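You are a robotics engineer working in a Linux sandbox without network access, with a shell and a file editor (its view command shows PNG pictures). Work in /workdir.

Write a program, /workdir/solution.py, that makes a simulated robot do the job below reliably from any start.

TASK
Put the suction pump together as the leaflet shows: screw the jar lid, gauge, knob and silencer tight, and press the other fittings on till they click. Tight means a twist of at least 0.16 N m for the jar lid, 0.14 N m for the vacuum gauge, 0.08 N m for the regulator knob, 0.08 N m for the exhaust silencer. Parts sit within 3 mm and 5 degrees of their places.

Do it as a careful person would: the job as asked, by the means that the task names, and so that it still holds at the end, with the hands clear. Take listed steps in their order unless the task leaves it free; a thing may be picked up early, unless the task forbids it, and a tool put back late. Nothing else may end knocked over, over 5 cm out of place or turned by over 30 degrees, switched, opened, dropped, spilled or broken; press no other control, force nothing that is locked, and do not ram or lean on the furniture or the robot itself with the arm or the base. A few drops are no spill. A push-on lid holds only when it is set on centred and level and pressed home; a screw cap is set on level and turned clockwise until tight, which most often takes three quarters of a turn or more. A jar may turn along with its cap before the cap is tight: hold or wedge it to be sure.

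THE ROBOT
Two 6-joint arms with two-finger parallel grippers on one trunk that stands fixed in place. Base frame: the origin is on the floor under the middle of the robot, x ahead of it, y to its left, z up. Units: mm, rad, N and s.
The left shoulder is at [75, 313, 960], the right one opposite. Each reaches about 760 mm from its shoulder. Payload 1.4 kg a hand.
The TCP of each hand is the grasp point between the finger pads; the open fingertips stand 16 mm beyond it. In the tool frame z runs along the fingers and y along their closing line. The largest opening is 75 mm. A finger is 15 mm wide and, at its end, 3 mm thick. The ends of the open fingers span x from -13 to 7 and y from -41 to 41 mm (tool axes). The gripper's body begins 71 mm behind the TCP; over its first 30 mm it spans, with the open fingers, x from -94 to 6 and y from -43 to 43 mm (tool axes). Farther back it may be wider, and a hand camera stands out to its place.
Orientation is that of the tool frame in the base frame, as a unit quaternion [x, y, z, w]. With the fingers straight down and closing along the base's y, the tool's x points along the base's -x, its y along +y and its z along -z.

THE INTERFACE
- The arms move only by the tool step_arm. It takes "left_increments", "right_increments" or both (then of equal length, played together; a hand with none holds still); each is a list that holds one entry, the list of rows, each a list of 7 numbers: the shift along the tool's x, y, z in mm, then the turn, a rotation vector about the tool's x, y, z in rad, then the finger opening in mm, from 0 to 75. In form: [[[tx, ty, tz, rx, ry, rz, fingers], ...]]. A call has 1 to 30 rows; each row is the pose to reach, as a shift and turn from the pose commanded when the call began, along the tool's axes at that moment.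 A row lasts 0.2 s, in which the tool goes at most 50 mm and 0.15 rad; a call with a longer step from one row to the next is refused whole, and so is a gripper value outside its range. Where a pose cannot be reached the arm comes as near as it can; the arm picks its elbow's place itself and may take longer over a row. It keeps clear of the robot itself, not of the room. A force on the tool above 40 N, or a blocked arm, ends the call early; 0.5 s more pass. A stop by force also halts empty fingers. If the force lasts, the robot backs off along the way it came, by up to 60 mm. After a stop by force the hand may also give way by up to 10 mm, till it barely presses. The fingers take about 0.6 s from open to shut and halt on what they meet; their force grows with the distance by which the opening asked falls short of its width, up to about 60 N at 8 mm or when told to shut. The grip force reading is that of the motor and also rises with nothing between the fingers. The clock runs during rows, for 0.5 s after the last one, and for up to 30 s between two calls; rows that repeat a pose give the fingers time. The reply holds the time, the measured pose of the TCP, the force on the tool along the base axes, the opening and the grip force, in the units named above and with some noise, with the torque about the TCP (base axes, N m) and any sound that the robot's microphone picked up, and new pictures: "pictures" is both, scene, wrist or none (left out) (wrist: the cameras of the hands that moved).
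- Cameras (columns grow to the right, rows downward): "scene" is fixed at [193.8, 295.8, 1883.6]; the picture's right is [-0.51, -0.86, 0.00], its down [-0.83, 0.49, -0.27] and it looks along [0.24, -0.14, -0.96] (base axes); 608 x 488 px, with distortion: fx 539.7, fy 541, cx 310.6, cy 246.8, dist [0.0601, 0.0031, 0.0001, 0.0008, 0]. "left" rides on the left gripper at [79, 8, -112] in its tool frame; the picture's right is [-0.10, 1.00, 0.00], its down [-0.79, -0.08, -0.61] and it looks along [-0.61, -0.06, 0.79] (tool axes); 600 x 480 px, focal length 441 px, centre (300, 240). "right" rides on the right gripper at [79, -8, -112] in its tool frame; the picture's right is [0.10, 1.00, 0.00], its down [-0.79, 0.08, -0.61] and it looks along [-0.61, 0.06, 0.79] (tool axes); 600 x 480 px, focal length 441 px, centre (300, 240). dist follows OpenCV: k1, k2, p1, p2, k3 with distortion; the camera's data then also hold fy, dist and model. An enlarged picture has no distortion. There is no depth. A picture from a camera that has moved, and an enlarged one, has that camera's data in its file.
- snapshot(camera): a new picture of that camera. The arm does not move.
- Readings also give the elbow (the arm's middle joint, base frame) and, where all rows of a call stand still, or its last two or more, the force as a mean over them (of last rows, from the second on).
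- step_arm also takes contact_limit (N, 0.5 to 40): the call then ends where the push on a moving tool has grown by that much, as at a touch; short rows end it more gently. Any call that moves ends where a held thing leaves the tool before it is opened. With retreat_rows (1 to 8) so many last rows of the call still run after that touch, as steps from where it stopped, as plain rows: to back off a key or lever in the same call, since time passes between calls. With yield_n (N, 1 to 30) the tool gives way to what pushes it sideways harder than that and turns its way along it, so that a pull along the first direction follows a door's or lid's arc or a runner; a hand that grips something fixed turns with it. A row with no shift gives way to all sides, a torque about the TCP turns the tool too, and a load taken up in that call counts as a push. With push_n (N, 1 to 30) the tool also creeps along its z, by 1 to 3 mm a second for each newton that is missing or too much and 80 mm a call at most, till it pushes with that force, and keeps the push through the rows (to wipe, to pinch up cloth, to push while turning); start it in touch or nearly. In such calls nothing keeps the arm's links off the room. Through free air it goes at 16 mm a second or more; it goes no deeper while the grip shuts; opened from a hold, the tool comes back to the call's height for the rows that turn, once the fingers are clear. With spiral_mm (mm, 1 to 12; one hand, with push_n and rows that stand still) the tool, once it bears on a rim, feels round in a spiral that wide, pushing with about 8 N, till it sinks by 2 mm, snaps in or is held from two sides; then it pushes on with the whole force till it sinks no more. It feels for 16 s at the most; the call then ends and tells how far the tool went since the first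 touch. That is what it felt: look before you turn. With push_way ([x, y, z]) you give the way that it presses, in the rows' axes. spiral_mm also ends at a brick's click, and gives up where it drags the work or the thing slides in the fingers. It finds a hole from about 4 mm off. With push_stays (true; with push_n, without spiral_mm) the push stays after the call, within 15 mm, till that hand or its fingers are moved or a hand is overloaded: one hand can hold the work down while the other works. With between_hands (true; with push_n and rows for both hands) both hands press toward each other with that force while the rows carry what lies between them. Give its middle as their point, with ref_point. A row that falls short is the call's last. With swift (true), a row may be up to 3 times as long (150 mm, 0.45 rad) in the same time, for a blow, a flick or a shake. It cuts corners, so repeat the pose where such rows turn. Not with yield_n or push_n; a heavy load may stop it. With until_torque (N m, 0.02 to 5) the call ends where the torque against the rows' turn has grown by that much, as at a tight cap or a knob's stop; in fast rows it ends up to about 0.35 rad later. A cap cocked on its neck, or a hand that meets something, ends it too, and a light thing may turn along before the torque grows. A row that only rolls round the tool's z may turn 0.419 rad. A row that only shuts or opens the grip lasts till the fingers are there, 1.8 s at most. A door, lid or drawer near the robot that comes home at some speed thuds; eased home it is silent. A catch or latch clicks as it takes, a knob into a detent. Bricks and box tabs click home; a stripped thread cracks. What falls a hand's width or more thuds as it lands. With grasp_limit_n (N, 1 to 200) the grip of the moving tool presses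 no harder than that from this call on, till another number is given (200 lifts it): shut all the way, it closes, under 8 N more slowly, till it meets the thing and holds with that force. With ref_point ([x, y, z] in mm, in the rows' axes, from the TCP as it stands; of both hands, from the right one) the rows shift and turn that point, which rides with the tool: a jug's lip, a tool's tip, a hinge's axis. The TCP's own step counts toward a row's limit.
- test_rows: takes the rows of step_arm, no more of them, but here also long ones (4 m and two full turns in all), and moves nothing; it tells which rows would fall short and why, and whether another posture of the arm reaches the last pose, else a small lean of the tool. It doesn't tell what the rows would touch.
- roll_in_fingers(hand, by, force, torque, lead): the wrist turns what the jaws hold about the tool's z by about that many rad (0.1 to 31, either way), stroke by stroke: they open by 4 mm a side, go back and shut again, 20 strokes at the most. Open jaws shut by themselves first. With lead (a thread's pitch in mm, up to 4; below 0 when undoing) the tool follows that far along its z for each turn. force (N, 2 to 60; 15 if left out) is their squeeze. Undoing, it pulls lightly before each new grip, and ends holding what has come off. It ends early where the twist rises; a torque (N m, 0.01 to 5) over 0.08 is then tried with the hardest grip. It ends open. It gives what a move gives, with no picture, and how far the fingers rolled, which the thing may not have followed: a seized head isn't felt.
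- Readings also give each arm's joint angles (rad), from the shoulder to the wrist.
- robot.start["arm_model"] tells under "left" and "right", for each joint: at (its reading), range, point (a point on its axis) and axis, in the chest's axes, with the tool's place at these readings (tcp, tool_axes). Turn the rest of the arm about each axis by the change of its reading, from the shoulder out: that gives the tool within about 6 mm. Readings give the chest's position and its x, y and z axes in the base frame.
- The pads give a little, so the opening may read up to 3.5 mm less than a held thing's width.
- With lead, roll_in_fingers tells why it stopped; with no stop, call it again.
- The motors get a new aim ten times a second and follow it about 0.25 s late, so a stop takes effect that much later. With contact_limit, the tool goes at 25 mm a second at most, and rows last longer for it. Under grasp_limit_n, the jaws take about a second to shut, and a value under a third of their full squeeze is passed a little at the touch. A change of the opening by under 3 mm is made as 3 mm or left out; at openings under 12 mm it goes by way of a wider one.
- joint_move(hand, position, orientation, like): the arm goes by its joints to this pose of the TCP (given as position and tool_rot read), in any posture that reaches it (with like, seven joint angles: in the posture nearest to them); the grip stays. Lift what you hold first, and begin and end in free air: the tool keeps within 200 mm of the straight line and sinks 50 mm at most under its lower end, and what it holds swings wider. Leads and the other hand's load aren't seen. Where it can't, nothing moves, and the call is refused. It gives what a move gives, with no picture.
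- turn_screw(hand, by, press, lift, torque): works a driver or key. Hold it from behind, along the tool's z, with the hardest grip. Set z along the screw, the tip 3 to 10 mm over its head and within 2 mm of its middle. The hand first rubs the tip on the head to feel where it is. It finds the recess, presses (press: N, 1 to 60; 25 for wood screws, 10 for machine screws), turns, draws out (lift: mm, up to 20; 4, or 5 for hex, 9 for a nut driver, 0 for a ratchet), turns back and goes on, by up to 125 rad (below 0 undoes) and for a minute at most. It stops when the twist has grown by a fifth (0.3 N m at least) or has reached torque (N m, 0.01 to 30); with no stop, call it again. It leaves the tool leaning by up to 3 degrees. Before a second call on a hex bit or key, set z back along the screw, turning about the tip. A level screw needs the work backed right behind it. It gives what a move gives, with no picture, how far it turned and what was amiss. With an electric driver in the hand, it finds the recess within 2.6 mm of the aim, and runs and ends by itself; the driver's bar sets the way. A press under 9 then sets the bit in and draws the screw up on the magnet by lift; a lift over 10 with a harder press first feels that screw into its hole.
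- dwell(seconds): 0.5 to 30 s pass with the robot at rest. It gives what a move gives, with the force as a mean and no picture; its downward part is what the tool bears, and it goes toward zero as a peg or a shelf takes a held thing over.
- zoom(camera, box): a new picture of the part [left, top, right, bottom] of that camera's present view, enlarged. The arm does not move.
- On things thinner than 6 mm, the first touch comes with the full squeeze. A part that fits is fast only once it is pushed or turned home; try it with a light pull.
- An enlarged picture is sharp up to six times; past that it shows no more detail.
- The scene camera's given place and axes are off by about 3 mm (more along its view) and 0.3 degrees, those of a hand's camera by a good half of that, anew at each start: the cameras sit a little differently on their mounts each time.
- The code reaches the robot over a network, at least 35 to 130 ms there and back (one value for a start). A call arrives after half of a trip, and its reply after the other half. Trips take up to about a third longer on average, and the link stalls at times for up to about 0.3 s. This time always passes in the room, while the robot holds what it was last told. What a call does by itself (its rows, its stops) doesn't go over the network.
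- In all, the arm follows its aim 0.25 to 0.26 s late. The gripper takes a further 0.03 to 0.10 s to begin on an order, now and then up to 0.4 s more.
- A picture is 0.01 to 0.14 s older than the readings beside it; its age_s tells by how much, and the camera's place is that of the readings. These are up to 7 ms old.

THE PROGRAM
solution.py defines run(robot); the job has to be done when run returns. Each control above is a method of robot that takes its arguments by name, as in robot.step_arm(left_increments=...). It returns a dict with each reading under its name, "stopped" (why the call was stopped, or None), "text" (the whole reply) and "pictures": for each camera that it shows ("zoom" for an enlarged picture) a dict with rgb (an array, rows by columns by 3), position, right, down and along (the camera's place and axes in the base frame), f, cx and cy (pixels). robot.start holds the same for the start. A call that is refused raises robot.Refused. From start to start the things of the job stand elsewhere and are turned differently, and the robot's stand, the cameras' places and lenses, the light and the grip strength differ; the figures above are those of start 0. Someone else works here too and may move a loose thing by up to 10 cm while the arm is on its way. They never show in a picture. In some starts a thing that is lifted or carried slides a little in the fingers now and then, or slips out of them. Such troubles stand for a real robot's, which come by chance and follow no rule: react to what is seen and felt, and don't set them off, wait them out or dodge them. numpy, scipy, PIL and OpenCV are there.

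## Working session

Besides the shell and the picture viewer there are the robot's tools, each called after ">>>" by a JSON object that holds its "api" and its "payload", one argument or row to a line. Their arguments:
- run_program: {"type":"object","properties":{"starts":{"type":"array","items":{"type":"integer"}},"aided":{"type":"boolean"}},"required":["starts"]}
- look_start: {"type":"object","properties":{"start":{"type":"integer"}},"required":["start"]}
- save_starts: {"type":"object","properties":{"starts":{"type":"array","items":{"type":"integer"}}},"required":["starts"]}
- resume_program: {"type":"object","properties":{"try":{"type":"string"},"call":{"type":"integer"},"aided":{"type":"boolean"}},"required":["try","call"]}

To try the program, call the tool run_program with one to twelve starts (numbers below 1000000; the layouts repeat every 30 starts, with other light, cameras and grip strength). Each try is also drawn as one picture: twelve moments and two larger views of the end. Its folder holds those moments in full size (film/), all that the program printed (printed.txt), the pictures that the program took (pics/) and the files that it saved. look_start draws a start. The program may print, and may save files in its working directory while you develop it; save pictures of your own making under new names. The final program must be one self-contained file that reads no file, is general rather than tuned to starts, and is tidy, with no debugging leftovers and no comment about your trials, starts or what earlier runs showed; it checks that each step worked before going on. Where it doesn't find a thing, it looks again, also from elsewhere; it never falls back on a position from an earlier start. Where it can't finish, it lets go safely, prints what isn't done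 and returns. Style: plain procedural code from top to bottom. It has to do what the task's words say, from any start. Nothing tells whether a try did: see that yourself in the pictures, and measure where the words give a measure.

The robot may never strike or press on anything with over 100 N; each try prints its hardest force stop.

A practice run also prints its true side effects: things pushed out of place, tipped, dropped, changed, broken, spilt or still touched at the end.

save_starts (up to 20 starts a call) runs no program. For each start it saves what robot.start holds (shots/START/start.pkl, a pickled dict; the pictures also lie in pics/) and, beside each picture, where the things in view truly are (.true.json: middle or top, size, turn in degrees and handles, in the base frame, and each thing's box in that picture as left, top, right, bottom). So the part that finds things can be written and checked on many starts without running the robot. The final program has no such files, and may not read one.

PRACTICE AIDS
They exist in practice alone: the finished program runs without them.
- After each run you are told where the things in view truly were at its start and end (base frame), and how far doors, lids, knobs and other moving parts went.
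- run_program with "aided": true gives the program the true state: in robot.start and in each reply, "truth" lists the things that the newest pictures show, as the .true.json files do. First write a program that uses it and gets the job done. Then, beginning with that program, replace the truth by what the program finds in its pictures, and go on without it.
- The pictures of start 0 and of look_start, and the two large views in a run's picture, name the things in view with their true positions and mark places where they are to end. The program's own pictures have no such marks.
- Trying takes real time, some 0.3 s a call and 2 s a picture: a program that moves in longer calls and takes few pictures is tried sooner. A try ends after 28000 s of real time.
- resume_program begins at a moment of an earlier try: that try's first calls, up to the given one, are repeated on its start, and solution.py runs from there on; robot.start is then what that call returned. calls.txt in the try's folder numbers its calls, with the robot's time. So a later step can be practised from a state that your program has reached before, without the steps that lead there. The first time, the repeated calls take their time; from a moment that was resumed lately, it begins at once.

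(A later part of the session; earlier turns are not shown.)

```bash
cd /workdir && wc -l src/*.py dev/*.py && cat src/a_geom.py src/b_shapes.py
```

```text
   155 src/a_geom.py
    23 src/b2_colours.py
   216 src/b_shapes.py
   442 src/c_vision.py
   259 src/d_motion.py
   150 src/e_survey.py
   123 src/f_plan.py
    77 dev/base0.py
    13 dev/cal1.py
    47 dev/cal2.py
    26 dev/col.py
    61 dev/dims.py
    29 dev/dims2.py
    12 dev/find1.py
    13 dev/find2.py
    29 dev/fit1.py
    18 dev/fit2.py
    34 dev/fit3.py
     8 dev/g1.py
    92 dev/h.py
    12 dev/lf.py
    23 dev/lm.py
    15 dev/m1.py
   148 dev/mesh0.py
    11 dev/pl.py
    32 dev/rect.py
    10 dev/sv.py
    12 dev/wrap.py
    19 dev/zooms.py
    10 dev/zshow.py
  2119 total
"""Assembles the suction pump with two arms, guided by models fitted to the pictures.

Poses are 4 x 4 matrices in the base frame; lengths are in mm and angles in rad.
"""
import cv2
import numpy as np
from scipy.optimize import minimize
from scipy.spatial.transform import Rotation

# ---------------------------------------------------------------- poses and arm kinematics

HANDS = ("left", "right")
SIDE = {"left": 1, "right": -1}
OTHER = {"left": "right", "right": "left"}
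JOINT_LOW = np.array([-2.583, -1.536, 0.035, -1.536, 0.035, -2.059])
JOINT_HIGH = np.array([3.019, 2.059, 3.054, 1.536, 3.107, 2.059])
WRIST_TO_TCP = np.array([44.0, 0.0, 166.3])
FLANGE = np.array([[0.0, 0, 1], [0, 1, 0], [-1, 0, 0]])
DOWN = np.diag([-1.0, 1, -1])
UP = np.array([0.0, 0, 1])


def rot_axis(k, angle):
    """The turn about the k-th axis, for one angle or an array of them."""
    i, j = (k + 1) % 3, (k + 2) % 3
    R = np.zeros(np.shape(angle) + (3, 3))
    R[..., k, k] = 1
    R[..., i, i] = R[..., j, j] = np.cos(angle)
    R[..., j, i] = np.sin(angle)
    R[..., i, j] = -R[..., j, i]
    return R


def rot_x(angle):
    return rot_axis(0, angle)


def rot_y(angle):
    return rot_axis(1, angle)


def rot_z(angle):
    return rot_axis(2, angle)


def rot_about(vector):
    return cv2.Rodrigues(np.array(vector, float))[0]


def rot_vector(R):
    return Rotation.from_matrix(R).as_rotvec()


def pose(R=None, p=(0, 0, 0)):
    R = np.eye(3) if R is None else R
    T = np.zeros(np.broadcast_shapes(R.shape[:-2], np.shape(p)[:-1]) + (4, 4))
    T[..., :3, :3], T[..., :3, 3], T[..., 3, 3] = R, p, 1
    return T


def inverse(T):
    return np.linalg.inv(T)


def apply(T, points):
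    """Points carried by one pose, or by each of a stack of poses."""
    if T.ndim > 2:
        return points @ np.swapaxes(T[..., :3, :3], -1, -2) + T[..., None, :3, 3]
    return np.asarray(points, float) @ T[:3, :3].T + T[:3, 3]


def shifted(T, shift):
    return pose(T[..., :3, :3], T[..., :3, 3] + shift)


def nudged(T, step):
    """T shifted by step[:3] and turned about its own origin by step[3:], in base axes."""
    return pose(rot_about(step[3:]) @ T[:3, :3], T[:3, 3] + step[:3])


def difference(A, B):
    """The step that nudges B to A."""
    return np.r_[A[:3, 3] - B[:3, 3], rot_vector(A[:3, :3] @ B[:3, :3].T)]


def unit(v):
    v = np.asarray(v, float)
    return v / (np.linalg.norm(v, axis=-1, keepdims=True) + 1e-12)


def length(v):
    return float(np.linalg.norm(v))


def heading(T):
    return np.arctan2(T[1, 0], T[0, 0])


def tilt(T):
    return np.arccos(np.clip(T[2, 2], -1, 1))


def wrapped(a, period=2 * np.pi):
    return (a + period / 2) % period - period / 2


def shoulder(hand):
    return np.array([60.0, 300.0 * SIDE[hand], 960.0])


def chain(hand, q):
    """The tool's pose, and a point on and the direction of each joint's axis."""
    s = SIDE[hand]
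    R1 = rot_z(-s * q[..., 0])
    R2 = R1 @ rot_y(q[..., 1])
    R3 = R2 @ rot_y(q[..., 2] - np.pi / 2)
    R4 = R3 @ rot_y(q[..., 3])
    R5 = R4 @ rot_z(s * (q[..., 4] - np.pi / 2))
    R6 = R5 @ rot_x(-s * q[..., 5]) @ FLANGE
    links = [0 * R1[..., 0], 20 * R1[..., 0], 264 * R2[..., 2], R3 @ (245, 0, 60), 74 * R4[..., 0], 0 * R1[..., 0]]
    points = shoulder(hand) + np.cumsum(np.stack(links, -2), -2)
    axes = np.stack([-s * R1[..., 2], R1[..., 1], R1[..., 1], R1[..., 1], s * R4[..., 2], -s * R5[..., 0]], -2)
    return pose(R6, points[..., 5, :] + R6 @ WRIST_TO_TCP), points, axes


def forward(hand, q):
    return chain(hand, q)[0]


def jacobian(hand, q):
    T, points, axes = chain(hand, q)
    return np.vstack([np.cross(axes, T[:3, 3] - points).T, axes.T])


def joints_for(hand, T):
    """Joint angles for one tool pose or a stack of them; NaN where the arm is too short."""
    s = SIDE[hand]
    R = T[..., :3, :3]
    w = T[..., :3, 3] - R @ WRIST_TO_TCP - shoulder(hand)
    swing = np.arctan2(w[..., 1], w[..., 0])
    M = R @ FLANGE.T
    c, n = np.cos(swing)[..., None], np.sin(swing)[..., None]
    ahead, across = c * M[..., 0, :] + n * M[..., 1, :], c * M[..., 1, :] - n * M[..., 0, :]
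    pitch = np.arctan2(-M[..., 2, 0], ahead[..., 0])
    r = np.hypot(w[..., 0], w[..., 1]) - 20 - 74 * np.cos(pitch)
    z = w[..., 2] + 74 * np.sin(pitch)
    upper, fore = 264, np.hypot(245, 60)
    cosine = (r * r + z * z - upper ** 2 - fore ** 2) / (2 * upper * fore)
    bend = np.arccos(np.where(np.abs(cosine) < 1, cosine, np.nan))
    q2 = np.arctan2(r, z) - np.arctan2(fore * np.sin(bend), upper + fore * np.cos(bend))
    q3 = bend + np.arctan2(60, 245)
    q5 = np.pi / 2 + s * np.arcsin(np.clip(across[..., 0], -1, 1))
    q6 = s * np.arctan2(across[..., 2], across[..., 1])
    return np.stack([-s * swing, q2, q3, pitch - q2 - q3 + np.pi / 2, q5, q6], -1)


# ---------------------------------------------------------------- shapes of the things

TABLE_Z = 740.0
(BARE, TEAL, CREAM, DARK, BLUE, BRASS, WHITE, GREY, GLASS, RED, ORANGE, YELLOW, GREEN, PURPLE, SKY, BRONZE, STEEL,
 BLACK, CASE) = range(19)


def loft(rings, colours):
    """A skin of quads over successive rings of points, with one colour or one for each band."""
    rings = np.array(rings, float)
    count, n = rings.shape[:2]
    beside = np.roll(rings, -1, 1)
    quads = np.stack([rings[:-1], beside[:-1], beside[1:], rings[1:]], 2).reshape(-1, 4, 3)
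    normals = unit(np.cross(quads[:, 2] - quads[:, 0], quads[:, 3] - quads[:, 1]))
    colour = np.repeat(np.broadcast_to(colours, count - 1), n)
    index = np.arange(len(quads)).reshape(count - 1, n)
    faces = np.vstack([np.c_[index[1:].ravel(), index[:-1].ravel()], np.c_[np.roll(index, 1, 1).ravel(), index.ravel()]])
    sharp = ((normals[faces[:, 0]] * normals[faces[:, 1]]).sum(1) < 0.88) | (colour[faces[:, 0]] != colour[faces[:, 1]])
    return {"quads": quads, "normals": normals, "colour": colour, "faces": faces, "sharp": sharp,
            "a": np.vstack([rings[1:-1].reshape(-1, 3), rings[:-1].reshape(-1, 3)]),
            "b": np.vstack([beside[1:-1].reshape(-1, 3), rings[1:].reshape(-1, 3)])}


def circle(radius, n):
    t = np.arange(n) * 2 * np.pi / n
    return (1 + (np.pi / n) ** 2 / 3) * radius * np.c_[np.cos(t), np.sin(t), np.zeros(n)]


def lathe(profile, colours, at=(0, 0, 0), turn=None):
    """A round body from (radius, height) pairs, listed upward along its outside."""
    n = 32 if max(r for r, _ in profile) > 11 else 20
    return loft([apply(pose(turn, at), circle(r, n) + (0, 0, z)) for r, z in profile], colours)


def slab(half_x, half_y, corner, profile, colours, at=(0, 0, 0), turn=None):
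    """A box with rounded corners from (inset, height) pairs; an inset of None closes a face."""
    n = 6 if corner else 1
    t = (np.arange(4)[:, None] * np.pi / 2 + np.linspace(0, np.pi / 2, n)).ravel()
    signs = np.repeat([[1, 1], [-1, 1], [-1, -1], [1, -1]], n, 0)
    rings = []
    for inset, z in profile:
        xy = np.zeros((4 * n, 2))
        if inset is not None:
            r = max(corner - inset, 0) if corner else 0
            xy = signs * (half_x - inset - r, half_y - inset - r) + r * np.c_[np.cos(t), np.sin(t)]
        rings.append(apply(pose(turn, at), np.c_[xy, np.full(4 * n, z)]))
    return loft(rings, colours)


def socket(outer, mouth, bore, height, colour, at):
    return lathe([(bore, 0), (outer, 0), (outer, height), (mouth, height), (bore, height - mouth + bore - 0.1),
                  (bore, 0), (outer, 0)], colour, at)


def peg(radius, height, colour, at):
    return lathe([(0, 0), (radius, 0), (radius, height - 1.8), (radius - 1.3, height), (0, height)], colour, at)


def drum(radius, low, high, x=0, y=0):
    """An upright cylinder for clearance tests: middle, half sizes and corner radius."""
    return (x, y, (low + high) / 2, radius, radius, (high - low) / 2, radius)


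def block(half_x, half_y, low, high, x=0, y=0, corner=0):
    return (x, y, (low + high) / 2, half_x, half_y, (high - low) / 2, corner)


def shape(lofts, bulk):
    """The lofts are what cameras see of a thing, the bulk is what hands keep clear of."""
    starts = np.cumsum([0] + [len(piece["quads"]) for piece in lofts])
    whole = {key: np.concatenate([piece[key] for piece in lofts]) for key in lofts[0]}
    whole["faces"] = np.concatenate([piece["faces"] + start for piece, start in zip(lofts, starts)])
    corners = np.unique(whole["quads"].reshape(-1, 3).round(2), axis=0)
    middle = (corners.min(0) + corners.max(0)) / 2
    whole.update(groups=list(zip(starts[:-1], starts[1:])), bulk=np.array(bulk, float), corners=corners, middle=middle,
                 radius=np.linalg.norm(corners - middle, axis=1).max())
    return whole


BASE, DECK = 20.3, 103.8
POCKET, HOLSTER_SOCKET, FILTER_PORT = (-87.8, 0.0, BASE), (-111.8, 54.0, BASE), (-4.8, 0.0, DECK)
KNOB_STUD, GAUGE_STUD, SILENCER_STUD = (38.1, -50.0, DECK), (102.0, -42.0, DECK), (108.0, 24.0, DECK)
HANDLE_SOCKETS = ((3.2, 59.9, DECK), (87.1, 59.9, DECK))


def pump_shape():
    lofts = [slab(134.8, 74.8, 13, [(None, 4.5), (0, 4.5), (0, 18), (2, BASE), (None, BASE)], DARK),
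             slab(86.4, 74, 13, [(None, BASE), (0, BASE), (0, DECK - 4), (3.3, DECK), (None, DECK)], CREAM, (47.5, 0, 0)),
             slab(32.3, 32.3, 0, [(3.9, 0), (0, 0), (0, 34.7), (1, 34.7), (3.9, 31.7), (3.9, 0), (0, 0)], DARK, POCKET),
             socket(15.8, 14.8, 12.2, 24.7, DARK, HOLSTER_SOCKET), socket(10.7, 8.6, 6.2, 12.2, BLUE, FILTER_PORT),
             peg(3.9, 11.4, BRASS, KNOB_STUD), peg(6.1, 11.4, BRASS, GAUGE_STUD), peg(5, 11.4, BRASS, SILENCER_STUD)]
    lofts += [socket(9.2, 8.4, 5.8, 15.1, DARK, at) for at in HANDLE_SOCKETS]
    bulk = [block(135, 75, 0, 21, corner=13), block(86.5, 74, 0, DECK, 47.6, 0, 13), block(32.3, 32.3, 0, 55, *POCKET[:2]),
            drum(16, 0, 45, *HOLSTER_SOCKET[:2]), drum(10.7, 90, 116, *FILTER_PORT[:2]), drum(4, 90, 114.5, *KNOB_STUD[:2]),
            drum(6, 90, 114.5, *GAUGE_STUD[:2]), drum(5, 90, 114.5, *SILENCER_STUD[:2])]
    return shape(lofts, bulk + [drum(9.2, 90, 119, *at[:2]) for at in HANDLE_SOCKETS])


def tray_shape(sockets, pegs):
    lofts = [slab(130, 150, 12.8, [(None, 0), (0.2, 0), (0, 11.7), (3.7, 11.7), (4, 6), (4.5, 5), (5.5, 4.3), (7, 4), (None, 4)],
                  TEAL)]
    lofts += [socket(r, r - 2.4, r - 2.8, h, TEAL, (x, y, 4)) for x, y, r, h in sockets]
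    lofts += [peg(r, h, TEAL, (x, y, 4)) for x, y, r, h in pegs]
    bulk = [block(130, 150, -20, 4, corner=12)] + [drum(r, 0, 4 + h, x, y) for x, y, r, h in sockets + pegs]
    bulk += [block(2, 150, 0, 12, s * 128, 0) for s in (-1, 1)] + [block(130, 2, 0, 12, 0, s * 148) for s in (-1, 1)]
    return shape(lofts, bulk)


def pipe_shape(bend=9.5, tube=5.9):
    stations = [(0, -41.5, 20)]
    for side, angles in ((-1, np.linspace(0, np.pi / 2, 6)), (1, np.linspace(np.pi / 2, np.pi, 6))):
        stations += [(a, side * (41.5 - bend) - bend * np.cos(a), 47.2 - tube - bend + bend * np.sin(a)) for a in angles]
    stations.append((np.pi, 41.5, 20))
    lofts = [loft([apply(pose(rot_y(a), (x, 0, z)), circle(tube, 16)) for a, x, z in stations], SKY)]
    for x, r, bore, colour in ((-41.5, 7.7, 4.2, BLUE), (41.5, 9, 5.7, WHITE)):
        lofts.append(lathe([(0, 14), (bore, 14), (bore, 2.5), (r - 1, 0), (r, 0), (r, 17), (tube + 0.3, 20), (0, 20)],
                           colour, (x, 0, 0)))
    return shape(lofts, [block(45, 6, 36, 48, corner=6), drum(7.7, 0, 19, -41.5), drum(9.2, 0, 19, 41.5),
                         drum(6, 0, 41, -41.5), drum(6, 0, 41, 41.5)])


def handle_shape():
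    lofts = [slab(50.9, 8.7, 3, [(None, 51), (3, 51), (0.9, 51.9), (0, 54), (0, 62), (0.9, 64.1), (3, 65), (None, 65)], DARK)]
    lofts += [lathe([(0, 0), (4.3, 0), (5.4, 1.8), (5.4, 15.7), (7.9, 15.7), (7.9, 51)], DARK, (x, 0, 0)) for x in (-42, 42)]
    bulk = [block(51, 9, 51, 65, corner=3)] + [drum(r, low, 55, x) for x in (-42, 42) for r, low in ((5.5, 0), (8, 15))]
    return shape(lofts, bulk)


SHAPES = {
    "pump": pump_shape(),
    "jar tray": tray_shape([(85, 90, 16, 20), (85, -5, 8, 4)], [(0, -5, 19, 10), (0, -5, 12, 18)]),
    "fittings tray": tray_shape([(-87, 100, 9.5, 15.5), (-3, 100, 9.5, 15.5), (85, 100, 7.3, 39.5), (-85, 5, 10.4, 14)],
                                [(-70.3, -100, 3.2, 14), (12.9, -100, 4.3, 14)]),
    "leaflet": shape([slab(210, 2, 0, [(None, 0), (0, 0), (0, 318), (None, 318)], WHITE, (0, -94, 2), rot_x(-0.61))],
                     [block(210, 97 - 0.35 * z, z, z + 53, 0, 0.35 * z) for z in range(0, 265, 53)]),
    "jar": shape([slab(28, 28, 0, [(None, 0), (0, 0), (0, 84), (None, 84)], GLASS),
                  lathe([(20.5, 84), (24, 84), (24, 99.3), (22, 99.3), (20.5, 98), (20.5, 84)], GLASS)],
                 [block(28, 28, 0, 84), drum(24, 70, 100)]),
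    "cage": shape([lathe([(0, 0), (11, 0), (12, 1.5), (12, 30), (17, 30), (19.5, 33), (19.5, 36), (24, 36), (24, 38), (12, 38),
                          (11.9, 48), (10.5, 48), (9, 45), (9, 3), (0, 3)], WHITE)],
                  [drum(12, 0, 48), drum(19.5, 30, 38), drum(24, 36, 38)]),
    "ball": shape([lathe([(7.9 * np.sin(a), 8 - 7.9 * np.cos(a)) for a in np.linspace(0, np.pi, 13)], RED)], [drum(8, 1, 15)]),
    "gasket": shape([lathe([(14, 0), (23.8, 0), (23.8, 5), (14, 5), (14, 0), (23.8, 0)], ORANGE)], [drum(24, 0, 5)]),
    "lid": shape([lathe([(0, 22), (24.5, 22), (24.5, 2.5), (27, 0), (29, 0), (29, 24), (27.4, 26.3), (0, 26.3)], BLUE),
                  peg(4, 13.3, WHITE, (0, 0, 26.3)), peg(4, 13.3, WHITE, (0, -20.3, 26.3))],
                 [drum(29, 0, 26), drum(4, 20, 40), drum(4, 20, 40, 0, -20)]),
    "silencer": shape([lathe([(0, 11), (5.2, 11), (5.2, 2.5), (8, 0), (10.5, 0), (10.5, 11.7), (11, 11.7), (12.5, 13.5), (12.5, 36),
                              (9.6, 40), (0, 40)], [STEEL] * 5 + [BRONZE] * 5)], [drum(10.5, 0, 20), drum(12.5, 13, 40)]),
    "knob": shape([lathe([(0, 11), (4.2, 11), (4.2, 2.5), (7, 0), (9.7, 0), (9.7, 12), (12, 12), (14, 14), (14, 25.2), (12, 28),
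                          (0, 28)], GREEN)], [drum(10, 0, 20), drum(14, 12, 28)]),
    "gauge": shape([lathe([(0, 11), (6.3, 11), (6.3, 2.5), (9, 0), (11.4, 0), (11.4, 12), (19, 12), (21.8, 14.5), (21.8, 28.6),
                           (20.7, 30), (19.6, 30), (0, 30)], [BRASS] * 5 + [CASE] * 5 + [WHITE])],
                   [drum(11.4, 0, 20), drum(22, 13, 30)]),
    "elbow": shape([lathe([(0, 14), (4.2, 14), (4.2, 2.5), (6.3, 0), (7, 0), (7, 23.5), (5.3, 26), (0, 26)], YELLOW),
                    lathe([(4.5, 4), (4.5, 12), (3, 20), (0, 20)], YELLOW, (0, 0, 19), rot_x(np.pi / 2))],
                   [drum(7, 0, 26), block(4.5, 10, 14.5, 23.5, 0, -10)]),
    "filter": shape([lathe([(0, 0), (4.7, 0), (5.9, 1.8), (5.9, 12), (22, 16.5), (22, 19.5), (22, 23.7), (22, 26.5), (7, 32),
                            (5.4, 32), (5.4, 44), (4.2, 46), (0, 46)], [WHITE] * 5 + [GREEN] + [WHITE] * 6)],
                    [drum(5.9, 0, 46), drum(14, 14, 29.5), drum(22, 16.5, 26.5)]),
    "holster": shape([lathe([(0, 0), (10.5, 0), (11.8, 1.5), (11.8, 85), (11, 85), (8.5, 82.5), (8.5, 4), (0, 4)], GREY)],
                     [drum(12, 0, 85)]),
    "pipe": pipe_shape(),
    "wand": shape([lathe([(0, 0), (2.5, 0), (3.3, 2), (3.3, 62), (7.4, 72), (7.4, 120), (3.9, 124), (2.8, 138), (0, 138)], PURPLE)],
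                  [drum(3.5, 0, 138), drum(7.5, 67, 122)]),
    "handle": handle_shape(),
}
TRAYS = ("jar tray", "fittings tray")
LANDMARKS = ("pump",) + TRAYS
PARTS = ("jar", "cage", "ball", "gasket", "lid", "silencer", "knob", "gauge", "elbow", "filter", "holster", "pipe", "wand",
         "handle")


def kind(colour, fold, proof, leans=()):
    """A thing's main colour, its symmetry about its axis (0 if round), how much outline proves it, and how it may lie."""
    rests = [np.eye(3)] + [rot_about(np.radians((*lean, 0))) for lean in leans]
    return {"colour": colour, "period": 2 * np.pi / fold if fold else 0, "rests": rests, "proof": proof}


KINDS = {
    "pump": kind(CREAM, 1, 0.4),
    "jar tray": kind(TEAL, 2, 0.2),
    "fittings tray": kind(TEAL, 2, 0.2),
    "jar": kind(GLASS, 4, 0.3, ((90, 0),)),
    "cage": kind(WHITE, 0, 0.36, ((71, 0), (132, 0), (180, 0))),
    "ball": kind(RED, 0, 0.25),
    "gasket": kind(ORANGE, 0, 0.25),
    "lid": kind(BLUE, 1, 0.3, ((90, 0), (-152, 0))),
    "silencer": kind(BRONZE, 0, 0.25, ((90, 0), (180, 0))),
    "knob": kind(GREEN, 0, 0.3, ((90, 0), (180, 0))),
    "gauge": kind(WHITE, 0, 0.28, ((90, 0),)),
    "elbow": kind(YELLOW, 1, 0.3, ((0, 90), (0, -90))),
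    "filter": kind(WHITE, 0, 0.27, ((45, 0), (132, 0))),
    "holster": kind(GREY, 0, 0.36, ((90, 0),)),
    "pipe": kind(SKY, 1, 0.32, ((96, 0), (-96, 0))),
    "wand": kind(PURPLE, 0, 0.3, ((90, 0),)),
    "handle": kind(DARK, 2, 0.32, ((88, 0), (180, 0))),
}

# Sections of a finger from root to tip: place along the tool's z, front and back along its x, inner and outer face.
FINGER = ((-61, 7.4, -100, 3, 24), (-49, 7.4, -100, 3, 21.5), (-39, 7.4, -68, 2.5, 16.6), (-17.3, 7.9, -35, 0.7, 6.85),
          (11.7, 6.7, -9, -0.1, 1.95), (14.0, 6.7, -4.5, -0.1, 0.9))
CAMERA_MOUNT = {hand: pose(rot_z(SIDE[hand] * 0.0975) @ rot_y(-0.6585) @ rot_z(np.pi / 2), (78, SIDE[hand] * 7.6, -112))
                for hand in HANDS}


def hand_shape(opening):
    lofts = [slab(52, 80, 0, [(None, -88), (0, -88), (0, -71), (None, -71)], BLACK, (-44, 0, 0))]
    for s in (-1, 1):
        rings = []
        for z, front, back, inner, outer in FINGER:
            low, high = sorted((s * (opening / 2 + inner), s * (opening / 2 + outer)))
            rings.append([(front, high, z), (back, high, z), (back, low, z), (front, low, z)])
        lofts.append(loft([[np.mean(rings[0], 0)] * 4] + rings + [[np.mean(rings[-1], 0)] * 4], BLACK))
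        lofts.append(slab(26, 32, 0, [(None, -72), (0, -72), (0, -62), (None, -62)], BLACK, (-44 + s * 25, s * (opening / 2 - 6), 0)))
    return shape(lofts, [])
```

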